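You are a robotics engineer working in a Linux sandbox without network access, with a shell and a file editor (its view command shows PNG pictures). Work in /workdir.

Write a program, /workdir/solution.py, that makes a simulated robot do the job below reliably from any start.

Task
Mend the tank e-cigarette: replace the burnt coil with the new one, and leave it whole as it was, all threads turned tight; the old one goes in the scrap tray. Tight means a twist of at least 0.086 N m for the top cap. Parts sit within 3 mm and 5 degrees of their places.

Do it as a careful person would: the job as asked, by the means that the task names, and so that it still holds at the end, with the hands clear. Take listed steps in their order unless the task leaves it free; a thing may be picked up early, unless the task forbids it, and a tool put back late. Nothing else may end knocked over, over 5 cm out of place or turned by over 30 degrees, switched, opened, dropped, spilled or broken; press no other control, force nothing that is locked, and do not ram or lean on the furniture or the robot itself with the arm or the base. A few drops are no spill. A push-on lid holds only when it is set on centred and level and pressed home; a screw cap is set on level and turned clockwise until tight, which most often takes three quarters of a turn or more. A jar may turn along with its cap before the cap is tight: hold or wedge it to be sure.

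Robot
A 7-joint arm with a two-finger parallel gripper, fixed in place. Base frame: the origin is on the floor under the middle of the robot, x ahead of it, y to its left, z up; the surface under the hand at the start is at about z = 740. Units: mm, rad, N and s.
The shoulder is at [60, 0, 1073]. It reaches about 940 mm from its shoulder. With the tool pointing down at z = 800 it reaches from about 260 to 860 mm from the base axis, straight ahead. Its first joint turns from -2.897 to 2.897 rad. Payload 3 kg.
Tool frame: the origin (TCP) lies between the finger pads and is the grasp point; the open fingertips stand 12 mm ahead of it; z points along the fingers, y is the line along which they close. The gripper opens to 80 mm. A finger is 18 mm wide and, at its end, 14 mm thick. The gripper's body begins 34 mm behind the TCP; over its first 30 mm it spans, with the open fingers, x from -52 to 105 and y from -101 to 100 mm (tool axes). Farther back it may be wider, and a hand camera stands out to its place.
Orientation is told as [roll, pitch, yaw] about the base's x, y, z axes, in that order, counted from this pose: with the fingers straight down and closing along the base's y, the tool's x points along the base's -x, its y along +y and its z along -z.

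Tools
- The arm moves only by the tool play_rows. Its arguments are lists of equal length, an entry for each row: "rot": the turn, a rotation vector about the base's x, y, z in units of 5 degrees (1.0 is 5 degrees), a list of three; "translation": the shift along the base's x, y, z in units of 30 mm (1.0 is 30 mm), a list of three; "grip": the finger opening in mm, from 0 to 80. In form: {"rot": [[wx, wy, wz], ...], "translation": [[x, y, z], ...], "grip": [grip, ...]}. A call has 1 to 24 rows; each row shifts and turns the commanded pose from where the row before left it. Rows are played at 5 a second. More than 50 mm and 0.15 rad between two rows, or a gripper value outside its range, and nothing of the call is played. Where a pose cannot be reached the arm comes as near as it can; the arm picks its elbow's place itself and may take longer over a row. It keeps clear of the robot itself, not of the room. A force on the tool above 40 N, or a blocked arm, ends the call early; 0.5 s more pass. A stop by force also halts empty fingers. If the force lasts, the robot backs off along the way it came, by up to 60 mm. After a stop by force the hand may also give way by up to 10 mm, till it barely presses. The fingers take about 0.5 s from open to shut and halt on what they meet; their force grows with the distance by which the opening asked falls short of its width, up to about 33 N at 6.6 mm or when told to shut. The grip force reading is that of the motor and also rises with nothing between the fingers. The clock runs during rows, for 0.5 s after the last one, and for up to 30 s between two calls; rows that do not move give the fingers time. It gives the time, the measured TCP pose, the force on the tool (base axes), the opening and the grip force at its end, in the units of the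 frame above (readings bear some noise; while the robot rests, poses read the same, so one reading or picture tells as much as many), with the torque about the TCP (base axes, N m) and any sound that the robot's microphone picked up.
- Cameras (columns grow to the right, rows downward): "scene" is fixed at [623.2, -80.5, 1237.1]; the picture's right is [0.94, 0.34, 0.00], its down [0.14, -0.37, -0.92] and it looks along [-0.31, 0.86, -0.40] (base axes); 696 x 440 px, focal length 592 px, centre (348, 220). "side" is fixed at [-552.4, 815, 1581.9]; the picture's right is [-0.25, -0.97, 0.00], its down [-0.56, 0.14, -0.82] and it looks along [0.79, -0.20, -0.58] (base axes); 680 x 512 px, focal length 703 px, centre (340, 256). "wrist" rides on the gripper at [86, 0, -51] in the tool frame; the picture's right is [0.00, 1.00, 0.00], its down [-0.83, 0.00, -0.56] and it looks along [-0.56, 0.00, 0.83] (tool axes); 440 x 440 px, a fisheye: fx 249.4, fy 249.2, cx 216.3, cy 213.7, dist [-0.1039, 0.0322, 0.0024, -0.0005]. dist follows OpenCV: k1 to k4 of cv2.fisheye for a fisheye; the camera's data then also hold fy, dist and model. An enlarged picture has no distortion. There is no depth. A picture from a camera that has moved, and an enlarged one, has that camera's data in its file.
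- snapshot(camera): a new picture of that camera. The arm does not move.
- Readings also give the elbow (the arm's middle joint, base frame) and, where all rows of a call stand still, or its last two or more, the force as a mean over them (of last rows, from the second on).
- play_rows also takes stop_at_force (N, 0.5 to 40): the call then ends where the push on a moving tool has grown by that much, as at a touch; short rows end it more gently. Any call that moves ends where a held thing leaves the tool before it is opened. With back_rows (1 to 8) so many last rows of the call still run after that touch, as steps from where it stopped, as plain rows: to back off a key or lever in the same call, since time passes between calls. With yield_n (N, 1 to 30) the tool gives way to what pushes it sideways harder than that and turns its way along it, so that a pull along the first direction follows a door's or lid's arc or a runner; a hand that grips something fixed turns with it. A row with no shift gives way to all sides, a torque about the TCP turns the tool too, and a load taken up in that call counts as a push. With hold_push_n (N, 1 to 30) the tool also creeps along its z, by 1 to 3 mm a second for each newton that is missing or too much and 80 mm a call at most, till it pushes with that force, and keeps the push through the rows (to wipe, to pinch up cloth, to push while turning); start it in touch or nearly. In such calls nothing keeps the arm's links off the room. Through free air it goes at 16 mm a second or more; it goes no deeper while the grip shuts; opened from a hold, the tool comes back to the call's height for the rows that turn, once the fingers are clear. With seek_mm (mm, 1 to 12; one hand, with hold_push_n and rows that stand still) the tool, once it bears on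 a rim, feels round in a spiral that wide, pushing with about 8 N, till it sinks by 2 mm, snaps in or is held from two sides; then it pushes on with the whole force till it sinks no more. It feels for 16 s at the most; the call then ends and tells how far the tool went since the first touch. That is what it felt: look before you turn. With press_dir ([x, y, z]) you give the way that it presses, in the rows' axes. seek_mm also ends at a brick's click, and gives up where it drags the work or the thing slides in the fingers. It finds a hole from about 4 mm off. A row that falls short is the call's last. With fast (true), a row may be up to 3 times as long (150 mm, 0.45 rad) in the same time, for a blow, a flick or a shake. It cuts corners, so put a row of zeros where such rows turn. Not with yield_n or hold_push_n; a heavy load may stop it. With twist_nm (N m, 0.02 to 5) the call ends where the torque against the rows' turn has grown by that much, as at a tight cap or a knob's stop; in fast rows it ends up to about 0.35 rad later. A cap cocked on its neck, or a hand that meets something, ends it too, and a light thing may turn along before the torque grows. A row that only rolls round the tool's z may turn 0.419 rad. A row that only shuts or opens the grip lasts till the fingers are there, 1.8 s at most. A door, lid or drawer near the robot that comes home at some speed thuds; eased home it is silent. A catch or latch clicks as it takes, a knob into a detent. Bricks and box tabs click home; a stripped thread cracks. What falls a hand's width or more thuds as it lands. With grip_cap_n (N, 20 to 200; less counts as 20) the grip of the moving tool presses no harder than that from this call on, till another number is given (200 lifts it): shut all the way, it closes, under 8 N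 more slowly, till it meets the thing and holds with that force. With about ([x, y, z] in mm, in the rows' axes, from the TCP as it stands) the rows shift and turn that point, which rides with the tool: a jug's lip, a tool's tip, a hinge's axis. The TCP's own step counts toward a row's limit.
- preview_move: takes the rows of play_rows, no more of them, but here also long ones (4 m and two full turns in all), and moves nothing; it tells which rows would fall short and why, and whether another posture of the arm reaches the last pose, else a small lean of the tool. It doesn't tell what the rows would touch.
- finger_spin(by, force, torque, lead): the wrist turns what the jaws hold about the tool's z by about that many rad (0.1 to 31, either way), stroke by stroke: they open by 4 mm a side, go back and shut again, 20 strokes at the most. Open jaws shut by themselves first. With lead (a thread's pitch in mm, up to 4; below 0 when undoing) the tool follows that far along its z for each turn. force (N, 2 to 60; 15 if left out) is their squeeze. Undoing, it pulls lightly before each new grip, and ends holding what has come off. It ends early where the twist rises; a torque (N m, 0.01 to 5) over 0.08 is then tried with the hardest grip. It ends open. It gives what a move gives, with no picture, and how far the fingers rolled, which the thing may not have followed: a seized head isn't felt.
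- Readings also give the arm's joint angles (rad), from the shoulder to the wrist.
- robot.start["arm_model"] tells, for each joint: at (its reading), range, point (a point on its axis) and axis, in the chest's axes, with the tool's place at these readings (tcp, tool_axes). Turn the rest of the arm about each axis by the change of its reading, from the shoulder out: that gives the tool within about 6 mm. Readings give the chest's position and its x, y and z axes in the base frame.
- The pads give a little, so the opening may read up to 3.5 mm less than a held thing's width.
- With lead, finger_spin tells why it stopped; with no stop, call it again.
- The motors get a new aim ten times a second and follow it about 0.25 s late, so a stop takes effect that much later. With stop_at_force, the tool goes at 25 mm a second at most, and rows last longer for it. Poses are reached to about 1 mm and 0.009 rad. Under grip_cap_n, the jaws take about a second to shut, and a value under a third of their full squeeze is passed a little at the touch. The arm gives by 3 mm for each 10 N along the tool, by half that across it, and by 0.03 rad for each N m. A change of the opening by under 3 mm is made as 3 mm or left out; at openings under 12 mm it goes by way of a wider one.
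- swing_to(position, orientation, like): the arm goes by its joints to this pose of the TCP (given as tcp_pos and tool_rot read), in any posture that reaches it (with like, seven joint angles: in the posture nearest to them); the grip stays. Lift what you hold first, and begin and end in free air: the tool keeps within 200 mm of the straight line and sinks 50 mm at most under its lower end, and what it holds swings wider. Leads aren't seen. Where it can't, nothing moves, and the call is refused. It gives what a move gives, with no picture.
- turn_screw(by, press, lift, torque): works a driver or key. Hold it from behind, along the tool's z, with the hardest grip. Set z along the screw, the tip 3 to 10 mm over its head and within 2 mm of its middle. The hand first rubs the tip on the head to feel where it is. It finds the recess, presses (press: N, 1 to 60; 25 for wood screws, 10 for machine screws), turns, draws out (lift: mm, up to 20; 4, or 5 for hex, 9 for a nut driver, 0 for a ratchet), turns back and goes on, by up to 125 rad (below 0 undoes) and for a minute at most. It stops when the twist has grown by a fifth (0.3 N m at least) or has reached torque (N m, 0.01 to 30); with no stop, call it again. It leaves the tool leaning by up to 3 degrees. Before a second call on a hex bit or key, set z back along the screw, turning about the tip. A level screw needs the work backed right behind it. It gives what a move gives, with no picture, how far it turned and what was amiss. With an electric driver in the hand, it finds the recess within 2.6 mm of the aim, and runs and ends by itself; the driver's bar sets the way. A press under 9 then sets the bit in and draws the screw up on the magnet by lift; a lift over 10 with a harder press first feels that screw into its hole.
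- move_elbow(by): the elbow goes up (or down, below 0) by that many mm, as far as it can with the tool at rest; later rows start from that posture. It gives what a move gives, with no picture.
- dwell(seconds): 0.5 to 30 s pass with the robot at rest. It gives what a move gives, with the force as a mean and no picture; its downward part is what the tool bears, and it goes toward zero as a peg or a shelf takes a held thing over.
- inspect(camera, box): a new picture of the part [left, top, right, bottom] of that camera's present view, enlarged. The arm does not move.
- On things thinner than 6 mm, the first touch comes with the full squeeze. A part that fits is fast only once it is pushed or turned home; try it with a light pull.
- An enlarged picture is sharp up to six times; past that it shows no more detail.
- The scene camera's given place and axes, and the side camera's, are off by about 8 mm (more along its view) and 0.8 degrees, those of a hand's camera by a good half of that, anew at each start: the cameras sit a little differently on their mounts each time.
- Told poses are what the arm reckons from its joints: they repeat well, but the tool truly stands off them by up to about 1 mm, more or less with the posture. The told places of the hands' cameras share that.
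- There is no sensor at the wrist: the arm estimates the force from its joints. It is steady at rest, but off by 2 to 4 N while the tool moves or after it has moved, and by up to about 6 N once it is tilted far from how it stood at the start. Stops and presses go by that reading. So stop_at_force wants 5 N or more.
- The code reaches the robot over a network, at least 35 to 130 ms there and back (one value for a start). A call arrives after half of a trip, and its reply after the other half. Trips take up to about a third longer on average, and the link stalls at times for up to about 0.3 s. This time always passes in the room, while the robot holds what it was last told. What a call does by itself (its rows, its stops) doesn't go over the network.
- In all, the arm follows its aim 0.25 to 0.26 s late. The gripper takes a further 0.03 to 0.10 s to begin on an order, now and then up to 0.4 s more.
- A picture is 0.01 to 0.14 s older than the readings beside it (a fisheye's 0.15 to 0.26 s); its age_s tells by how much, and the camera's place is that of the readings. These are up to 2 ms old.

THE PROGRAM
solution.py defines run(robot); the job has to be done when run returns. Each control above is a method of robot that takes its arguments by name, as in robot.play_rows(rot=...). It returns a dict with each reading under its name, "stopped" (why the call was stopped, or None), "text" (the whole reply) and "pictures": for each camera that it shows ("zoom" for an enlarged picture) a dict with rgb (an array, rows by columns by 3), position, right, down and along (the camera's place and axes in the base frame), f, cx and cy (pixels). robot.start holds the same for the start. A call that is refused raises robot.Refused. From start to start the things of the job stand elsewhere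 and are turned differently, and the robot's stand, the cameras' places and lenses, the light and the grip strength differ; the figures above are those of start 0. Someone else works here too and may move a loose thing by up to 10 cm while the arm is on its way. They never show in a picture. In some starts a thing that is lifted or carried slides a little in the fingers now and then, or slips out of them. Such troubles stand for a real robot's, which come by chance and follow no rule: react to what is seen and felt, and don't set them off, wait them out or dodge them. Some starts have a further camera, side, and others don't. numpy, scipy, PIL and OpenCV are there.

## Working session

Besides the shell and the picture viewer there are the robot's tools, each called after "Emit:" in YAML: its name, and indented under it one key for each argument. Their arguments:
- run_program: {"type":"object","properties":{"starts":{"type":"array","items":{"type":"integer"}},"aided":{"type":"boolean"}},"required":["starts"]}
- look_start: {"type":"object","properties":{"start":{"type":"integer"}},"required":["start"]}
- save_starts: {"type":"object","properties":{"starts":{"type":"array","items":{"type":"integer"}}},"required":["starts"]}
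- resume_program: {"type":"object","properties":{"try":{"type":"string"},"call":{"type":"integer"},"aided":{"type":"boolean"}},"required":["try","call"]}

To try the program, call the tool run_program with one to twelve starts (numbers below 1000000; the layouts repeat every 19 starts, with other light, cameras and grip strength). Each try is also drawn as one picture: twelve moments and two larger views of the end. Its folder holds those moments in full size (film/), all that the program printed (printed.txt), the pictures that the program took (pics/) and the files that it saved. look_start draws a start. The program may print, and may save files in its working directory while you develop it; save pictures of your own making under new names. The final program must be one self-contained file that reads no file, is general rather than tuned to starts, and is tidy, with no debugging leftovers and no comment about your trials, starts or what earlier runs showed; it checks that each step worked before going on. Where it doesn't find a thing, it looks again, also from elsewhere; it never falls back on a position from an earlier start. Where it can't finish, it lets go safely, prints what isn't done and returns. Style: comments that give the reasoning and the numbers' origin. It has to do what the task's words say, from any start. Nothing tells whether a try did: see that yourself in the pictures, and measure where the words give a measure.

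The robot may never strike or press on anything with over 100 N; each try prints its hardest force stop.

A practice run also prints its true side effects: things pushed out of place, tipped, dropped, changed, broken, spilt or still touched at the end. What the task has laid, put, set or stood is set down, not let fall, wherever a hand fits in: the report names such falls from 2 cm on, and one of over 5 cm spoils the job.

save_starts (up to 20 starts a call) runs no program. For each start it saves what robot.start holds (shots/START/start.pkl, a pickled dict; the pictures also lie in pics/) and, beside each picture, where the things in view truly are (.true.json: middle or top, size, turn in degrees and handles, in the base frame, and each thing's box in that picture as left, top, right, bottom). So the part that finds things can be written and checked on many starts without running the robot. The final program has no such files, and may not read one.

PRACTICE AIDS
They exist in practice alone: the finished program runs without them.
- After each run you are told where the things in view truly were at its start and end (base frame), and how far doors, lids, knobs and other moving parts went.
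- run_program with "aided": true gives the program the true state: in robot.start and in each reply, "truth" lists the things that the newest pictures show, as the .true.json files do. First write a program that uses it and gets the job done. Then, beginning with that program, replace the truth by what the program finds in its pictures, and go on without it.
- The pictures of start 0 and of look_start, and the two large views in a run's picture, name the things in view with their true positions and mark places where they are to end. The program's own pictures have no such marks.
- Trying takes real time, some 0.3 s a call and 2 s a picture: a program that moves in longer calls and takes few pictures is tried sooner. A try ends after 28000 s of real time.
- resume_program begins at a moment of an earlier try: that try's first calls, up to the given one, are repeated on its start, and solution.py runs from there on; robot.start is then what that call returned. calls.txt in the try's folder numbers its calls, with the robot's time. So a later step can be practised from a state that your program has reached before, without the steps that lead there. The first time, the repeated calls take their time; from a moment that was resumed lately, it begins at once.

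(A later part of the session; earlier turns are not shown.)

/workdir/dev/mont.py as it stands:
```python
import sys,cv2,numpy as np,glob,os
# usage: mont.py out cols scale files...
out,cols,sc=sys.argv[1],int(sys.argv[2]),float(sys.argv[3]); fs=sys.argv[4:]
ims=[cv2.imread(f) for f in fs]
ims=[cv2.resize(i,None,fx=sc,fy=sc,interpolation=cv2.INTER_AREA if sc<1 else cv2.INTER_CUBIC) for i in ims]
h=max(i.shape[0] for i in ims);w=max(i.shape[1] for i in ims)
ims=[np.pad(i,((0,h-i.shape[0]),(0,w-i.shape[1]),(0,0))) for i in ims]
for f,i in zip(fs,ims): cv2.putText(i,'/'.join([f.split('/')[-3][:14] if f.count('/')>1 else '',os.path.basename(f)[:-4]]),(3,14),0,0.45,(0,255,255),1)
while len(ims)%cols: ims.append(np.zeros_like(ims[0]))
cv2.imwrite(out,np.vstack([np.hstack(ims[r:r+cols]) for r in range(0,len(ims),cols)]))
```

Emit:
run_program:
  starts: [2000,2001,2002,2003,2004,2005,2006,2007,2008,2009]

```text
start 2000: the program ran to its end; ended at 363 s after 173 calls; force stops 0; side effects: none; picture: runs/045_start2000/film.png
truly, at the start (base frame, mm): tank glass middle [600.0, 100.0, 846.0], turned -90.0 degrees; new coil middle [625.0, -17.0, 747.0], turned 51.0 degrees; top cap middle [600.0, 100.0, 855.0], turned -90.0 degrees; mouthpiece middle [600.0, 100.0, 877.0], turned -90.0 degrees; scrap tray top [686.0, 149.0, 744.0], turned -86.0 degrees; returned e-cigarette middle [600.0, 109.0, 793.0], turned -90.0 degrees
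truly, at the end (base frame, mm): tank glass middle [600.0, 100.0, 846.0], turned 76.0 degrees; new coil middle [600.0, 100.0, 844.0], turned -114.0 degrees; top cap middle [600.0, 100.0, 855.0], turned 68.0 degrees; mouthpiece middle [600.0, 100.0, 877.0], turned 68.0 degrees; burnt coil middle [687.0, 148.0, 754.0], turned -104.0 degrees; scrap tray top [686.0, 149.0, 744.0], turned -85.0 degrees; returned e-cigarette middle [600.0, 109.0, 793.0], turned -90.0 degrees; scrap tray middle [686.0, 149.0, 751.0], turned -85.0 degrees; coil block middle [590.0, -70.0, 748.0], turned -90.0 degrees; tank leaflet middle [884.0, 137.0, 873.0], turned -87.0 degrees
Done: find the e-cigarette, the tray and the new coil
Done: unscrew the top cap
Done: lift off the glass
Done: put the burnt coil in the tray
Done: push in the new coil
Done: set the glass on
Done: screw the top cap tight, with its mouthpiece

start 2001: the program ran to its end; ended at 377 s after 174 calls; force stops 0; side effects: none; picture: runs/045_start2001/film.png
truly, at the start (base frame, mm): tank glass middle [354.0, 636.0, 846.0], turned -45.0 degrees; new coil middle [377.0, 453.0, 747.0], turned -31.0 degrees; top cap middle [354.0, 636.0, 855.0], turned -45.0 degrees; mouthpiece middle [354.0, 636.0, 877.0], turned -45.0 degrees; scrap tray top [198.0, 792.0, 744.0], turned -45.0 degrees
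truly, at the end (base frame, mm): tank glass middle [353.0, 636.0, 846.0], turned -45.0 degrees; new coil middle [354.0, 637.0, 844.0], turned -60.0 degrees; top cap middle [354.0, 637.0, 855.0], turned 108.0 degrees; mouthpiece middle [354.0, 637.0, 877.0], turned 108.0 degrees; burnt coil middle [196.0, 776.0, 754.0], turned -30.0 degrees; scrap tray top [198.0, 792.0, 744.0], turned -45.0 degrees; returned e-cigarette middle [347.0, 643.0, 793.0], turned -44.0 degrees; coil block middle [467.0, 509.0, 748.0], turned -45.0 degrees; tank leaflet middle [599.0, 786.0, 873.0], turned -33.0 degrees; scrap tray middle [198.0, 792.0, 751.0], turned -45.0 degrees
Done: find the e-cigarette, the tray and the new coil
Done: unscrew the top cap
Done: lift off the glass
Done: put the burnt coil in the tray
Done: push in the new coil
Done: set the glass on
Done: screw the top cap tight, with its mouthpiece

start 2002: the program ran to its end; ended at 453 s after 241 calls; force stops 0; side effects: none; picture: runs/045_start2002/film.png
truly, at the start (base frame, mm): tank glass middle [354.0, 566.0, 846.0], turned -45.0 degrees; new coil middle [393.0, 628.0, 747.0], turned 132.0 degrees; top cap middle [354.0, 566.0, 855.0], turned -45.0 degrees; mouthpiece middle [354.0, 566.0, 877.0], turned -45.0 degrees; scrap tray top [198.0, 721.0, 744.0], turned -45.0 degrees; coil block middle [467.0, 438.0, 748.0], turned -45.0 degrees
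truly, at the end (base frame, mm): tank glass middle [353.0, 566.0, 846.0], turned -171.0 degrees; new coil middle [354.0, 566.0, 845.0], turned -59.0 degrees; top cap middle [354.0, 566.0, 855.0], turned 107.0 degrees; mouthpiece middle [354.0, 566.0, 877.0], turned 107.0 degrees; burnt coil middle [199.0, 723.0, 754.0], turned -29.0 degrees; scrap tray top [198.0, 721.0, 744.0], turned -45.0 degrees; returned e-cigarette middle [347.0, 572.0, 793.0], turned -44.0 degrees; coil block middle [467.0, 438.0, 748.0], turned -45.0 degrees; scrap tray middle [198.0, 721.0, 751.0], turned -45.0 degrees; tank leaflet middle [653.0, 684.0, 873.0], turned -52.0 degrees
Done: find the e-cigarette, the tray and the new coil
Done: unscrew the top cap
Done: lift off the glass
Done: put the burnt coil in the tray
Done: push in the new coil
While trying to put the glass on: the glass isn't where it was.
Done: set the glass on
Done: screw the top cap tight, with its mouthpiece

start 2003: the program ran to its end; ended at 362 s after 163 calls; force stops 0; side effects: none; picture: runs/045_start2003/film.png
truly, at the start (base frame, mm): tank glass middle [600.0, 100.0, 846.0], turned -90.0 degrees; new coil middle [507.0, -54.0, 747.0], turned 58.0 degrees; top cap middle [600.0, 100.0, 855.0], turned -90.0 degrees; mouthpiece middle [600.0, 100.0, 877.0], turned -90.0 degrees; scrap tray top [600.0, 320.0, 744.0], turned -90.0 degrees; coil block middle [590.0, -70.0, 748.0], turned -90.0 degrees; returned e-cigarette middle [600.0, 109.0, 793.0], turned -90.0 degrees
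truly, at the end (base frame, mm): tank glass middle [600.0, 100.0, 846.0], turned -2.0 degrees; new coil middle [600.0, 101.0, 844.0], turned -113.0 degrees; top cap middle [600.0, 101.0, 855.0], turned 74.0 degrees; mouthpiece middle [600.0, 101.0, 877.0], turned 74.0 degrees; burnt coil middle [602.0, 321.0, 754.0], turned -62.0 degrees; scrap tray top [600.0, 321.0, 744.0], turned -90.0 degrees; returned e-cigarette middle [600.0, 110.0, 793.0], turned -90.0 degrees; tank leaflet middle [831.0, 54.0, 873.0], turned -107.0 degrees; coil block middle [590.0, -70.0, 748.0], turned -90.0 degrees; scrap tray middle [600.0, 321.0, 751.0], turned -90.0 degrees
Done: find the e-cigarette, the tray and the new coil
Done: unscrew the top cap
Done: lift off the glass
Done: put the burnt coil in the tray
Done: push in the new coil
Done: set the glass on
Done: screw the top cap tight, with its mouthpiece

start 2004: the program ran to its end; ended at 430 s after 251 calls; force stops 0; side effects: none; picture: runs/045_start2004/film.png
truly, at the start (base frame, mm): tank glass middle [566.0, 566.0, 846.0], turned -45.0 degrees; new coil middle [617.0, 511.0, 747.0], turned 103.0 degrees; top cap middle [566.0, 566.0, 855.0], turned -45.0 degrees; mouthpiece middle [566.0, 566.0, 877.0], turned -45.0 degrees; scrap tray top [503.0, 655.0, 744.0], turned 18.0 degrees
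truly, at the end (base frame, mm): tank glass middle [565.0, 566.0, 846.0], turned -34.0 degrees; new coil middle [566.0, 566.0, 845.0], turned -148.0 degrees; top cap middle [566.0, 566.0, 855.0], turned 141.0 degrees; mouthpiece middle [566.0, 566.0, 877.0], turned 141.0 degrees; burnt coil middle [498.0, 646.0, 754.0], turned -105.0 degrees; scrap tray top [504.0, 655.0, 744.0], turned 18.0 degrees; returned e-cigarette middle [559.0, 572.0, 793.0], turned -44.0 degrees; scrap tray middle [504.0, 655.0, 751.0], turned 18.0 degrees; tank leaflet middle [768.0, 717.0, 873.0], turned -38.0 degrees; coil block middle [679.0, 438.0, 748.0], turned -45.0 degrees
Done: find the e-cigarette, the tray and the new coil
While trying to take off the top cap: the top cap holds on.
Done: unscrew the top cap
Done: lift off the glass
Done: put the burnt coil in the tray
While trying to put the new coil on: the new coil isn't where it was.
Done: push in the new coil
Done: set the glass on
Done: screw the top cap tight, with its mouthpiece

start 2005: the program ran to its end; ended at 346 s after 163 calls; force stops 0; side effects: none; picture: runs/045_start2005/film.png
truly, at the start (base frame, mm): tank glass middle [600.0, 100.0, 846.0], turned -90.0 degrees; new coil middle [479.0, -54.0, 747.0], turned 172.0 degrees; top cap middle [600.0, 100.0, 855.0], turned -90.0 degrees; mouthpiece middle [600.0, 100.0, 877.0], turned -90.0 degrees; scrap tray top [600.0, 320.0, 744.0], turned -90.0 degrees; scrap tray middle [600.0, 320.0, 751.0], turned -90.0 degrees; returned e-cigarette middle [600.0, 109.0, 793.0], turned -90.0 degrees
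truly, at the end (base frame, mm): tank glass middle [600.0, 100.0, 846.0], turned -61.0 degrees; new coil middle [600.0, 100.0, 844.0], turned -113.0 degrees; top cap middle [600.0, 100.0, 855.0], turned 67.0 degrees; mouthpiece middle [600.0, 100.0, 877.0], turned 67.0 degrees; burnt coil middle [600.0, 320.0, 754.0], turned -69.0 degrees; scrap tray top [600.0, 320.0, 744.0], turned -90.0 degrees; returned e-cigarette middle [600.0, 109.0, 793.0], turned -90.0 degrees; tank leaflet middle [847.0, 181.0, 873.0], turned -73.0 degrees; coil block middle [590.0, -70.0, 748.0], turned -90.0 degrees; scrap tray middle [600.0, 320.0, 751.0], turned -90.0 degrees
Done: find the e-cigarette, the tray and the new coil
Done: unscrew the top cap
Done: lift off the glass
Done: put the burnt coil in the tray
Done: push in the new coil
Done: set the glass on
Done: screw the top cap tight, with its mouthpiece

start 2006: the program ran to its end; ended at 392 s after 190 calls; force stops 0; side effects: none; picture: runs/045_start2006/film.png
truly, at the start (base frame, mm): tank glass middle [389.0, 530.0, 846.0], turned -45.0 degrees; new coil middle [369.0, 638.0, 747.0], turned 1.0 degrees; top cap middle [389.0, 530.0, 855.0], turned -45.0 degrees; mouthpiece middle [389.0, 530.0, 877.0], turned -45.0 degrees; scrap tray top [233.0, 686.0, 744.0], turned -45.0 degrees; scrap tray middle [233.0, 686.0, 751.0], turned -45.0 degrees
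truly, at the end (base frame, mm): tank glass middle [389.0, 530.0, 846.0], turned 32.0 degrees; new coil middle [389.0, 530.0, 845.0], turned -66.0 degrees; top cap middle [389.0, 530.0, 855.0], turned 114.0 degrees; mouthpiece middle [389.0, 530.0, 877.0], turned 114.0 degrees; burnt coil middle [235.0, 688.0, 754.0], turned -27.0 degrees; scrap tray top [233.0, 686.0, 744.0], turned -45.0 degrees; returned e-cigarette middle [382.0, 537.0, 793.0], turned -45.0 degrees; coil block middle [502.0, 403.0, 748.0], turned -45.0 degrees; scrap tray middle [233.0, 686.0, 751.0], turned -45.0 degrees; tank leaflet middle [692.0, 678.0, 873.0], turned -54.0 degrees
Done: find the e-cigarette, the tray and the new coil
Done: unscrew the top cap
Done: lift off the glass
Done: put the burnt coil in the tray
Done: push in the new coil
Done: set the glass on
Done: screw the top cap tight, with its mouthpiece

start 2007: the program ran to its end; ended at 353 s after 167 calls; force stops 0; side effects: none; picture: runs/045_start2007/film.png
truly, at the start (base frame, mm): tank glass middle [424.0, 566.0, 846.0], turned -45.0 degrees; new coil middle [433.0, 397.0, 747.0], turned 98.0 degrees; top cap middle [424.0, 566.0, 855.0], turned -45.0 degrees; mouthpiece middle [424.0, 566.0, 877.0], turned -45.0 degrees; scrap tray top [269.0, 721.0, 744.0], turned -45.0 degrees; returned e-cigarette middle [418.0, 572.0, 793.0], turned -45.0 degrees; coil block middle [537.0, 438.0, 748.0], turned -45.0 degrees; scrap tray middle [269.0, 721.0, 751.0], turned -45.0 degrees
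truly, at the end (base frame, mm): tank glass middle [423.0, 566.0, 846.0], turned 154.0 degrees; new coil middle [424.0, 566.0, 845.0], turned -67.0 degrees; top cap middle [424.0, 566.0, 855.0], turned 108.0 degrees; mouthpiece middle [424.0, 566.0, 877.0], turned 108.0 degrees; burnt coil middle [269.0, 723.0, 754.0], turned -28.0 degrees; scrap tray top [269.0, 721.0, 744.0], turned -45.0 degrees; returned e-cigarette middle [418.0, 572.0, 793.0], turned -45.0 degrees; coil block middle [537.0, 438.0, 748.0], turned -45.0 degrees; scrap tray middle [269.0, 721.0, 751.0], turned -45.0 degrees; tank leaflet middle [610.0, 844.0, 873.0], turned -45.0 degrees
Done: find the e-cigarette, the tray and the new coil
Done: unscrew the top cap
Done: lift off the glass
Done: put the burnt coil in the tray
Done: push in the new coil
Done: set the glass on
Done: screw the top cap tight, with its mouthpiece

start 2008: the program ran to its end; ended at 384 s after 194 calls; force stops 0; side effects: none; picture: runs/045_start2008/film.png
truly, at the start (base frame, mm): tank glass middle [389.0, 530.0, 846.0], turned -45.0 degrees; new coil middle [301.0, 535.0, 747.0], turned -45.0 degrees; top cap middle [389.0, 530.0, 855.0], turned -45.0 degrees; mouthpiece middle [389.0, 530.0, 877.0], turned -45.0 degrees; scrap tray top [233.0, 686.0, 744.0], turned -45.0 degrees; returned e-cigarette middle [383.0, 537.0, 793.0], turned -45.0 degrees; coil block middle [502.0, 403.0, 748.0], turned -45.0 degrees
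truly, at the end (base frame, mm): tank glass middle [389.0, 530.0, 846.0], turned -34.0 degrees; new coil middle [389.0, 531.0, 845.0], turned -65.0 degrees; top cap middle [389.0, 531.0, 855.0], turned 104.0 degrees; mouthpiece middle [389.0, 531.0, 877.0], turned 104.0 degrees; burnt coil middle [233.0, 687.0, 754.0], turned -33.0 degrees; scrap tray top [233.0, 686.0, 744.0], turned -45.0 degrees; returned e-cigarette middle [382.0, 537.0, 793.0], turned -44.0 degrees; coil block middle [502.0, 403.0, 748.0], turned -45.0 degrees; tank leaflet middle [617.0, 703.0, 873.0], turned -35.0 degrees; scrap tray middle [233.0, 686.0, 751.0], turned -45.0 degrees
Done: find the e-cigarette, the tray and the new coil
Done: unscrew the top cap
Done: lift off the glass
Done: put the burnt coil in the tray
Done: push in the new coil
Done: set the glass on
Done: screw the top cap tight, with its mouthpiece

start 2009: the program ran to its end; ended at 381 s after 192 calls; force stops 0; side effects: none; picture: runs/045_start2009/film.png
truly, at the start (base frame, mm): tank glass middle [460.0, 601.0, 846.0], turned -45.0 degrees; new coil middle [369.0, 748.0, 747.0], turned 146.0 degrees; top cap middle [460.0, 601.0, 855.0], turned -45.0 degrees; mouthpiece middle [460.0, 601.0, 877.0], turned -45.0 degrees; scrap tray top [372.0, 559.0, 744.0], turned 46.0 degrees; coil block middle [573.0, 474.0, 748.0], turned -45.0 degrees
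truly, at the end (base frame, mm): tank glass middle [460.0, 601.0, 846.0], turned -103.0 degrees; new coil middle [460.0, 601.0, 845.0], turned -67.0 degrees; top cap middle [460.0, 601.0, 855.0], turned 125.0 degrees; mouthpiece middle [460.0, 601.0, 877.0], turned 125.0 degrees; burnt coil middle [373.0, 560.0, 754.0], turned -41.0 degrees; scrap tray top [372.0, 559.0, 744.0], turned 46.0 degrees; returned e-cigarette middle [453.0, 608.0, 793.0], turned -44.0 degrees; scrap tray middle [372.0, 559.0, 751.0], turned 46.0 degrees; coil block middle [573.0, 474.0, 748.0], turned -45.0 degrees; tank leaflet middle [713.0, 747.0, 873.0], turned -49.0 degrees
Done: find the e-cigarette, the tray and the new coil
Done: unscrew the top cap
Done: lift off the glass
Done: put the burnt coil in the tray
Done: push in the new coil
Done: set the glass on
Done: screw the top cap tight, with its mouthpiece
```

View /workdir/runs/045_start2004/film.png

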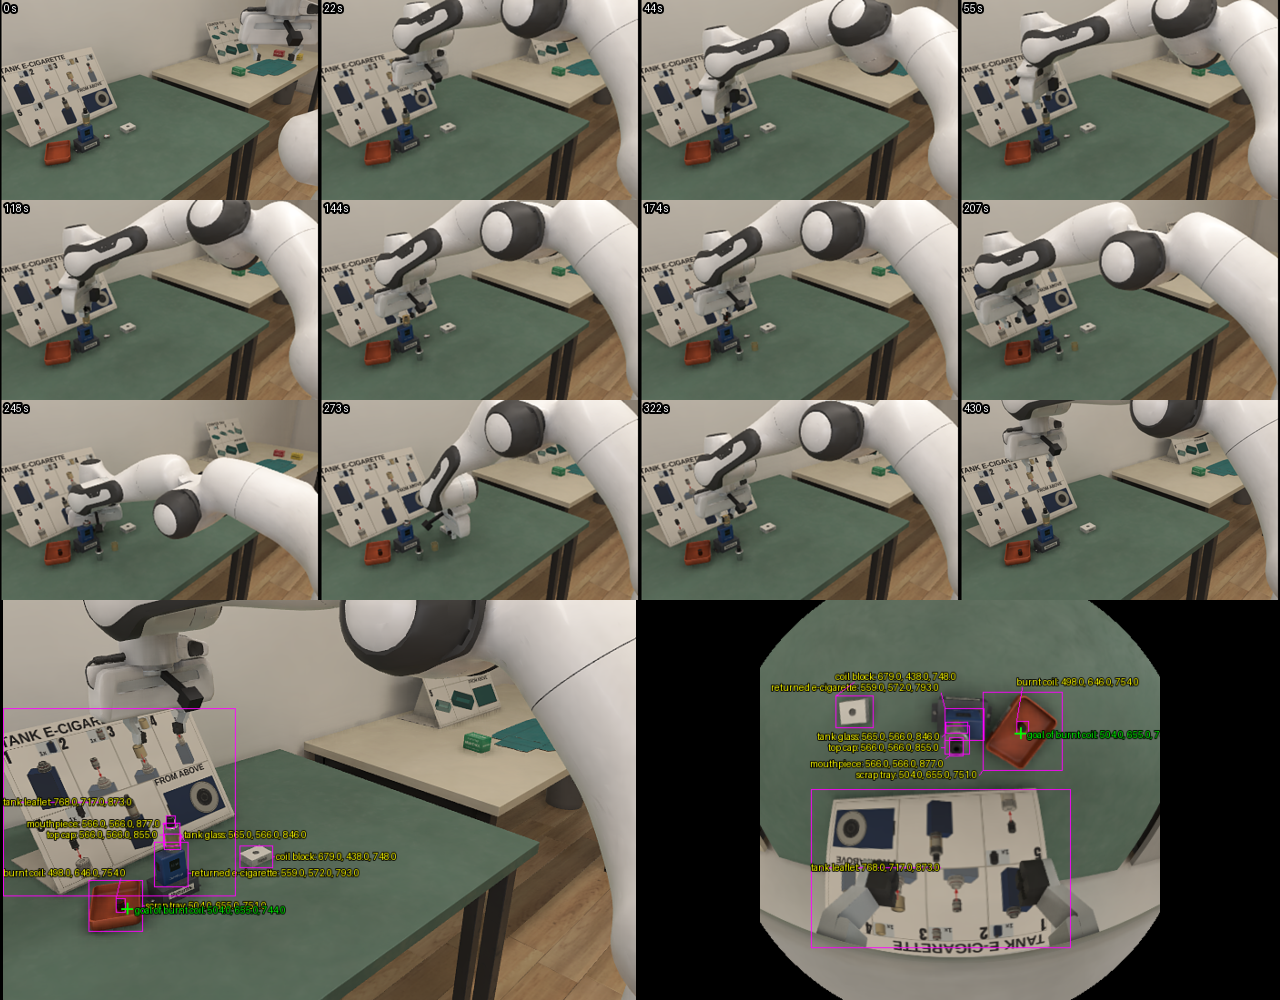

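Emit:
run_program:
  starts: [2010,2011,2012,2013,2014,2015,2016,2017,2018]

```text
start 2010: the program ran to its end; ended at 381 s after 186 calls; force stops 0; side effects: none; picture: runs/046_start2010/film.png
truly, at the start (base frame, mm): tank glass middle [460.0, 460.0, 846.0], turned -45.0 degrees; new coil middle [454.0, 383.0, 747.0], turned 164.0 degrees; top cap middle [460.0, 460.0, 855.0], turned -45.0 degrees; mouthpiece middle [460.0, 460.0, 877.0], turned -45.0 degrees; scrap tray top [304.0, 615.0, 744.0], turned -45.0 degrees; returned e-cigarette middle [453.0, 466.0, 793.0], turned -45.0 degrees; coil block middle [573.0, 332.0, 748.0], turned -45.0 degrees
truly, at the end (base frame, mm): tank glass middle [460.0, 460.0, 846.0], turned -37.0 degrees; new coil middle [460.0, 460.0, 845.0], turned -75.0 degrees; top cap middle [460.0, 460.0, 855.0], turned 111.0 degrees; mouthpiece middle [460.0, 460.0, 877.0], turned 111.0 degrees; burnt coil middle [305.0, 616.0, 754.0], turned -26.0 degrees; scrap tray top [304.0, 615.0, 744.0], turned -45.0 degrees; returned e-cigarette middle [453.0, 466.0, 793.0], turned -44.0 degrees; coil block middle [573.0, 332.0, 748.0], turned -45.0 degrees; tank leaflet middle [570.0, 712.0, 873.0], turned -50.0 degrees; scrap tray middle [304.0, 615.0, 751.0], turned -45.0 degrees
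Done: find the e-cigarette, the tray and the new coil
Done: unscrew the top cap
Done: lift off the glass
Done: put the burnt coil in the tray
Done: push in the new coil
Done: set the glass on
Done: screw the top cap tight, with its mouthpiece

start 2011: the program ran to its end; ended at 388 s after 188 calls; force stops 0; side effects: none; picture: runs/046_start2011/film.png
truly, at the start (base frame, mm): tank glass middle [600.0, 100.0, 846.0], turned -90.0 degrees; new coil middle [643.0, -41.0, 747.0], turned 101.0 degrees; top cap middle [600.0, 100.0, 855.0], turned -90.0 degrees; mouthpiece middle [600.0, 100.0, 877.0], turned -90.0 degrees; scrap tray top [600.0, 320.0, 744.0], turned -90.0 degrees; returned e-cigarette middle [600.0, 109.0, 793.0], turned -90.0 degrees; coil block middle [590.0, -70.0, 748.0], turned -90.0 degrees; scrap tray middle [600.0, 320.0, 751.0], turned -90.0 degrees
truly, at the end (base frame, mm): tank glass middle [600.0, 100.0, 846.0], turned 76.0 degrees; top cap middle [600.0, 100.0, 855.0], turned 72.0 degrees; mouthpiece middle [600.0, 100.0, 877.0], turned 72.0 degrees; burnt coil middle [601.0, 321.0, 754.0], turned -69.0 degrees; scrap tray top [600.0, 320.0, 744.0], turned -90.0 degrees; returned e-cigarette middle [600.0, 109.0, 793.0], turned -89.0 degrees; coil block middle [590.0, -70.0, 748.0], turned -90.0 degrees; tank leaflet middle [857.0, -25.0, 873.0], turned -98.0 degrees; scrap tray middle [600.0, 320.0, 751.0], turned -90.0 degrees
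Done: find the e-cigarette, the tray and the new coil
Done: unscrew the top cap
Done: lift off the glass
Done: put the burnt coil in the tray
Done: push in the new coil
Done: set the glass on
Done: screw the top cap tight, with its mouthpiece

start 2012: the program ran to its end; ended at 398 s after 196 calls; force stops 0; side effects: none; picture: runs/046_start2012/film.png
truly, at the start (base frame, mm): tank glass middle [354.0, 636.0, 846.0], turned -45.0 degrees; new coil middle [332.0, 536.0, 747.0], turned -7.0 degrees; top cap middle [354.0, 636.0, 855.0], turned -45.0 degrees; mouthpiece middle [354.0, 636.0, 877.0], turned -45.0 degrees; scrap tray top [198.0, 792.0, 744.0], turned -45.0 degrees; returned e-cigarette middle [347.0, 643.0, 793.0], turned -45.0 degrees
truly, at the end (base frame, mm): tank glass middle [353.0, 637.0, 846.0], turned -45.0 degrees; new coil middle [353.0, 637.0, 845.0], turned -60.0 degrees; top cap middle [353.0, 637.0, 855.0], turned -163.0 degrees; mouthpiece middle [353.0, 637.0, 877.0], turned -163.0 degrees; burnt coil middle [195.0, 777.0, 754.0], turned -30.0 degrees; scrap tray top [198.0, 792.0, 744.0], turned -45.0 degrees; returned e-cigarette middle [347.0, 643.0, 793.0], turned -45.0 degrees; coil block middle [467.0, 509.0, 748.0], turned -45.0 degrees; tank leaflet middle [531.0, 873.0, 873.0], turned -25.0 degrees; scrap tray middle [198.0, 792.0, 751.0], turned -45.0 degrees
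Done: find the e-cigarette, the tray and the new coil
Done: unscrew the top cap
Done: lift off the glass
Done: put the burnt coil in the tray
Done: push in the new coil
Done: set the glass on
Done: screw the top cap tight, with its mouthpiece

start 2013: the program ran to its end; ended at 401 s after 194 calls; force stops 0; side effects: none; picture: runs/046_start2013/film.png
truly, at the start (base frame, mm): tank glass middle [600.0, 150.0, 846.0], turned -90.0 degrees; new coil middle [693.0, 261.0, 747.0], turned -127.0 degrees; top cap middle [600.0, 150.0, 855.0], turned -90.0 degrees; mouthpiece middle [600.0, 150.0, 877.0], turned -90.0 degrees; scrap tray top [600.0, 370.0, 744.0], turned -90.0 degrees; coil block middle [590.0, -20.0, 748.0], turned -90.0 degrees; returned e-cigarette middle [600.0, 159.0, 793.0], turned -90.0 degrees; tank leaflet middle [840.0, 72.0, 873.0], turned -95.0 degrees
truly, at the end (base frame, mm): tank glass middle [600.0, 150.0, 846.0], turned -17.0 degrees; new coil middle [600.0, 150.0, 844.0], turned -109.0 degrees; top cap middle [600.0, 150.0, 855.0], turned 72.0 degrees; mouthpiece middle [600.0, 150.0, 877.0], turned 72.0 degrees; burnt coil middle [600.0, 369.0, 754.0], turned -73.0 degrees; scrap tray top [600.0, 370.0, 744.0], turned -90.0 degrees; returned e-cigarette middle [600.0, 159.0, 793.0], turned -89.0 degrees; tank leaflet middle [840.0, 72.0, 873.0], turned -95.0 degrees; coil block middle [590.0, -20.0, 748.0], turned -90.0 degrees; scrap tray middle [600.0, 370.0, 751.0], turned -90.0 degrees
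Done: find the e-cigarette, the tray and the new coil
Done: unscrew the top cap
Done: lift off the glass
Done: put the burnt coil in the tray
Done: push in the new coil
Done: set the glass on
Done: screw the top cap tight, with its mouthpiece

start 2014: the program ran to its end; ended at 383 s after 200 calls; force stops 0; side effects: none; picture: runs/046_start2014/film.png
truly, at the start (base frame, mm): tank glass middle [424.0, 566.0, 846.0], turned -45.0 degrees; new coil middle [555.0, 520.0, 747.0], turned -102.0 degrees; top cap middle [424.0, 566.0, 855.0], turned -45.0 degrees; mouthpiece middle [424.0, 566.0, 877.0], turned -45.0 degrees; scrap tray top [269.0, 721.0, 744.0], turned -45.0 degrees; scrap tray middle [269.0, 721.0, 751.0], turned -45.0 degrees; returned e-cigarette middle [418.0, 572.0, 793.0], turned -45.0 degrees
truly, at the end (base frame, mm): tank glass middle [425.0, 566.0, 846.0], turned 32.0 degrees; top cap middle [425.0, 566.0, 855.0], turned 102.0 degrees; mouthpiece middle [425.0, 566.0, 877.0], turned 102.0 degrees; burnt coil middle [270.0, 722.0, 754.0], turned -39.0 degrees; scrap tray top [269.0, 721.0, 744.0], turned -45.0 degrees; returned e-cigarette middle [418.0, 572.0, 793.0], turned -44.0 degrees; coil block middle [537.0, 438.0, 748.0], turned -45.0 degrees; scrap tray middle [269.0, 721.0, 751.0], turned -45.0 degrees; tank leaflet middle [575.0, 848.0, 873.0], turned -42.0 degrees
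Done: find the e-cigarette, the tray and the new coil
Done: unscrew the top cap
Done: lift off the glass
Done: put the burnt coil in the tray
Done: push in the new coil
Done: set the glass on
While trying to put the top cap on: the top cap slipped.
Done: screw the top cap tight, with its mouthpiece

start 2015: the program ran to its end; ended at 350 s after 168 calls; force stops 0; side effects: none; picture: runs/046_start2015/film.png
truly, at the start (base frame, mm): tank glass middle [389.0, 530.0, 846.0], turned -45.0 degrees; new coil middle [460.0, 517.0, 747.0], turned -146.0 degrees; top cap middle [389.0, 530.0, 855.0], turned -45.0 degrees; mouthpiece middle [389.0, 530.0, 877.0], turned -45.0 degrees; scrap tray top [315.0, 464.0, 744.0], turned -97.0 degrees
truly, at the end (base frame, mm): tank glass middle [389.0, 531.0, 846.0], turned -41.0 degrees; new coil middle [389.0, 530.0, 844.0], turned -65.0 degrees; top cap middle [389.0, 530.0, 855.0], turned -155.0 degrees; mouthpiece middle [389.0, 530.0, 877.0], turned -155.0 degrees; burnt coil middle [317.0, 465.0, 754.0], turned -41.0 degrees; scrap tray top [315.0, 464.0, 744.0], turned -97.0 degrees; returned e-cigarette middle [383.0, 537.0, 793.0], turned -44.0 degrees; scrap tray middle [315.0, 464.0, 751.0], turned -97.0 degrees; tank leaflet middle [628.0, 597.0, 873.0], turned -30.0 degrees; coil block middle [502.0, 403.0, 748.0], turned -45.0 degrees
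Done: find the e-cigarette, the tray and the new coil
Done: unscrew the top cap
Done: lift off the glass
Done: put the burnt coil in the tray
Done: push in the new coil
Done: set the glass on
Done: screw the top cap tight, with its mouthpiece

start 2016: the program ran to its end; ended at 383 s after 190 calls; force stops 0; side effects: none; picture: runs/046_start2016/film.png
truly, at the start (base frame, mm): tank glass middle [460.0, 530.0, 846.0], turned -45.0 degrees; new coil middle [454.0, 426.0, 747.0], turned 154.0 degrees; top cap middle [460.0, 530.0, 855.0], turned -45.0 degrees; mouthpiece middle [460.0, 530.0, 877.0], turned -45.0 degrees; scrap tray top [304.0, 686.0, 744.0], turned -45.0 degrees
truly, at the end (base frame, mm): tank glass middle [460.0, 531.0, 846.0], turned -38.0 degrees; new coil middle [460.0, 531.0, 844.0], turned -72.0 degrees; top cap middle [460.0, 531.0, 855.0], turned 121.0 degrees; mouthpiece middle [460.0, 531.0, 877.0], turned 121.0 degrees; burnt coil middle [304.0, 687.0, 754.0], turned -24.0 degrees; scrap tray top [304.0, 686.0, 744.0], turned -45.0 degrees; returned e-cigarette middle [453.0, 537.0, 793.0], turned -44.0 degrees; coil block middle [573.0, 403.0, 748.0], turned -45.0 degrees; scrap tray middle [304.0, 686.0, 751.0], turned -45.0 degrees; tank leaflet middle [721.0, 726.0, 873.0], turned -44.0 degrees
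Done: find the e-cigarette, the tray and the new coil
Done: unscrew the top cap
Done: lift off the glass
Done: put the burnt coil in the tray
Done: push in the new coil
Done: set the glass on
Done: screw the top cap tight, with its mouthpiece

start 2017: the program ran to its end; ended at 380 s after 187 calls; force stops 0; side effects: none; picture: runs/046_start2017/film.png
truly, at the start (base frame, mm): tank glass middle [460.0, 601.0, 846.0], turned -45.0 degrees; new coil middle [364.0, 612.0, 747.0], turned 73.0 degrees; top cap middle [460.0, 601.0, 855.0], turned -45.0 degrees; mouthpiece middle [460.0, 601.0, 877.0], turned -45.0 degrees; scrap tray top [304.0, 757.0, 744.0], turned -45.0 degrees; returned e-cigarette middle [453.0, 607.0, 793.0], turned -45.0 degrees
truly, at the end (base frame, mm): tank glass middle [459.0, 601.0, 846.0], turned -44.0 degrees; new coil middle [459.0, 601.0, 845.0], turned -70.0 degrees; top cap middle [459.0, 601.0, 855.0], turned 103.0 degrees; mouthpiece middle [459.0, 601.0, 877.0], turned 103.0 degrees; burnt coil middle [300.0, 742.0, 754.0], turned -29.0 degrees; scrap tray top [304.0, 757.0, 744.0], turned -45.0 degrees; returned e-cigarette middle [453.0, 607.0, 793.0], turned -45.0 degrees; coil block middle [573.0, 474.0, 748.0], turned -45.0 degrees; tank leaflet middle [671.0, 774.0, 873.0], turned -55.0 degrees; scrap tray middle [304.0, 757.0, 751.0], turned -45.0 degrees
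Done: find the e-cigarette, the tray and the new coil
Done: unscrew the top cap
Done: lift off the glass
Done: put the burnt coil in the tray
Done: push in the new coil
Done: set the glass on
Done: screw the top cap tight, with its mouthpiece

start 2018: the program ran to its end; ended at 412 s after 206 calls; force stops 0; side effects: none; picture: runs/046_start2018/film.png
truly, at the start (base frame, mm): tank glass middle [600.0, 150.0, 846.0], turned -90.0 degrees; new coil middle [644.0, 32.0, 747.0], turned 43.0 degrees; top cap middle [600.0, 150.0, 855.0], turned -90.0 degrees; mouthpiece middle [600.0, 150.0, 877.0], turned -90.0 degrees; scrap tray top [600.0, 370.0, 744.0], turned -90.0 degrees; returned e-cigarette middle [600.0, 159.0, 793.0], turned -90.0 degrees; coil block middle [590.0, -20.0, 748.0], turned -90.0 degrees
truly, at the end (base frame, mm): tank glass middle [600.0, 150.0, 846.0], turned -8.0 degrees; new coil middle [600.0, 150.0, 845.0], turned -110.0 degrees; top cap middle [600.0, 150.0, 855.0], turned 73.0 degrees; mouthpiece middle [600.0, 150.0, 877.0], turned 73.0 degrees; burnt coil middle [602.0, 372.0, 754.0], turned -73.0 degrees; scrap tray top [600.0, 370.0, 744.0], turned -90.0 degrees; returned e-cigarette middle [600.0, 159.0, 793.0], turned -89.0 degrees; coil block middle [590.0, -20.0, 748.0], turned -90.0 degrees; scrap tray middle [600.0, 370.0, 751.0], turned -90.0 degrees; tank leaflet middle [915.0, 276.0, 873.0], turned -97.0 degrees
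Done: find the e-cigarette, the tray and the new coil
Done: unscrew the top cap
Done: lift off the glass
Done: put the burnt coil in the tray
Done: push in the new coil
While trying to put the glass on: the glass isn't where it was.
Done: set the glass on
Done: screw the top cap tight, with its mouthpiece
```

```bash
cd /workdir; for s in 2011 2014; do ls runs/046_start$s/pics/*zoom.png | wc -l; done; python dev/mont.py /tmp/m.png 7 0.42 $(ls runs/046_start2011/pics/*zoom.png | tail -14) ; python dev/mont.py /tmp/m2.png 7 0.42 $(ls runs/046_start2014/pics/*zoom.png | tail -28)
```

```text
55
57
```

View /tmp/m.png

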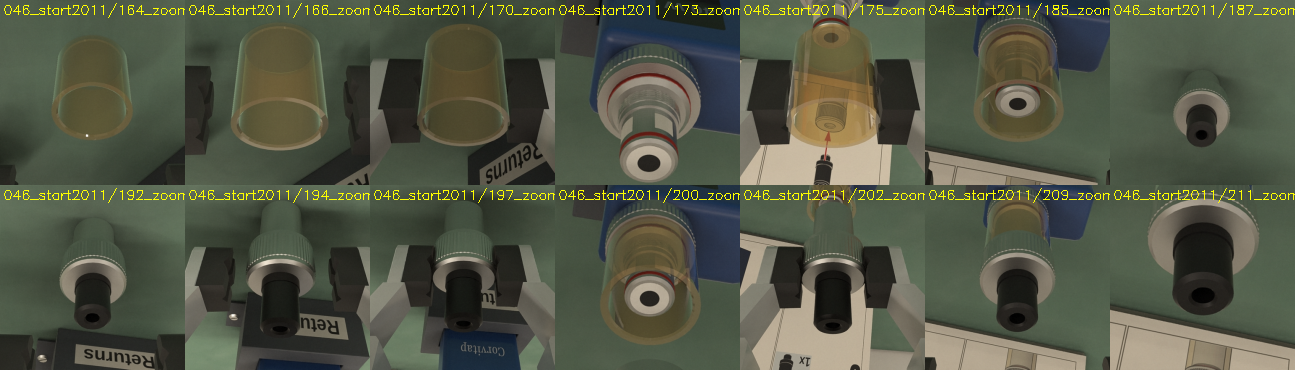

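View /tmp/m2.png

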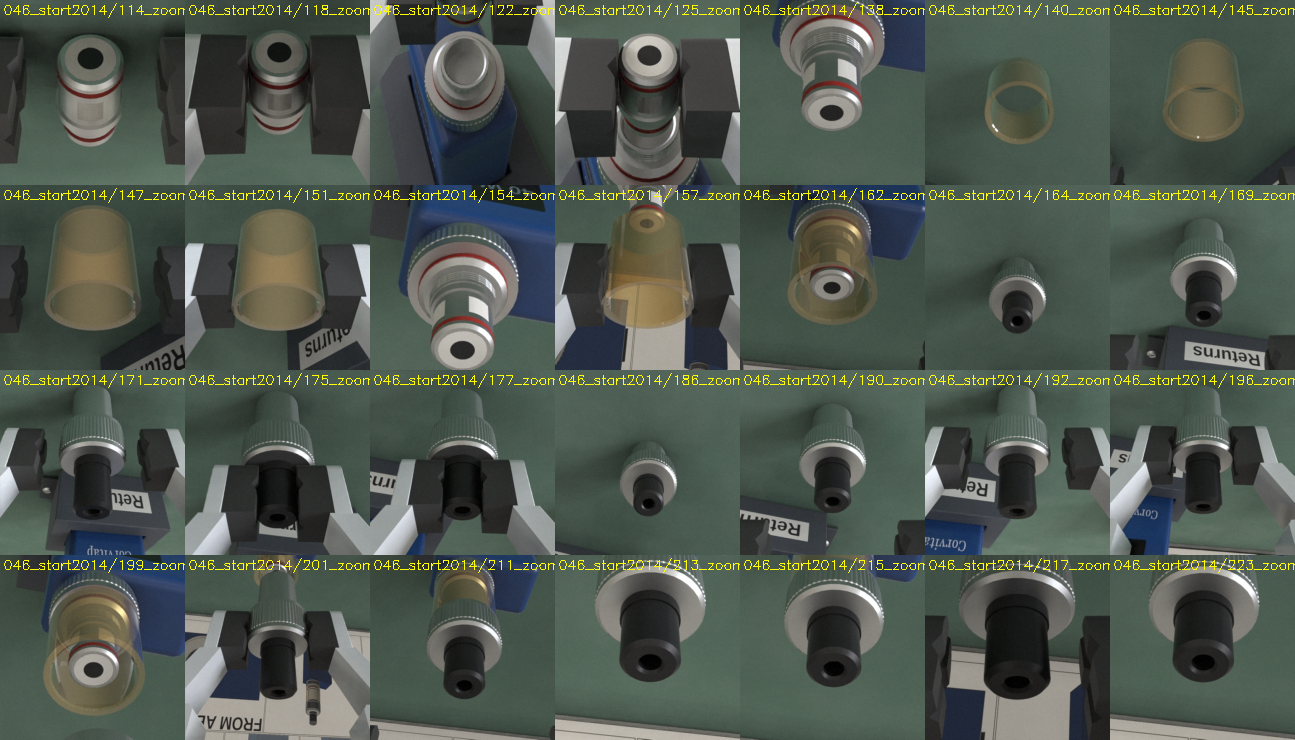

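```bash
cd /workdir; cmp solution.py src/prog.py && md5sum solution.py; grep -h "While\|Stopped" runs/04[56]_start*/printed.txt | sort | uniq -c
```

```text
3b952ceb0e91c8e7c77d2ccaa05fb94c  solution.py
      2 While trying to put the glass on: the glass isn't where it was.
      1 While trying to put the new coil on: the new coil isn't where it was.
      1 While trying to put the top cap on: the top cap slipped.
      1 While trying to take off the top cap: the top cap holds on.
```

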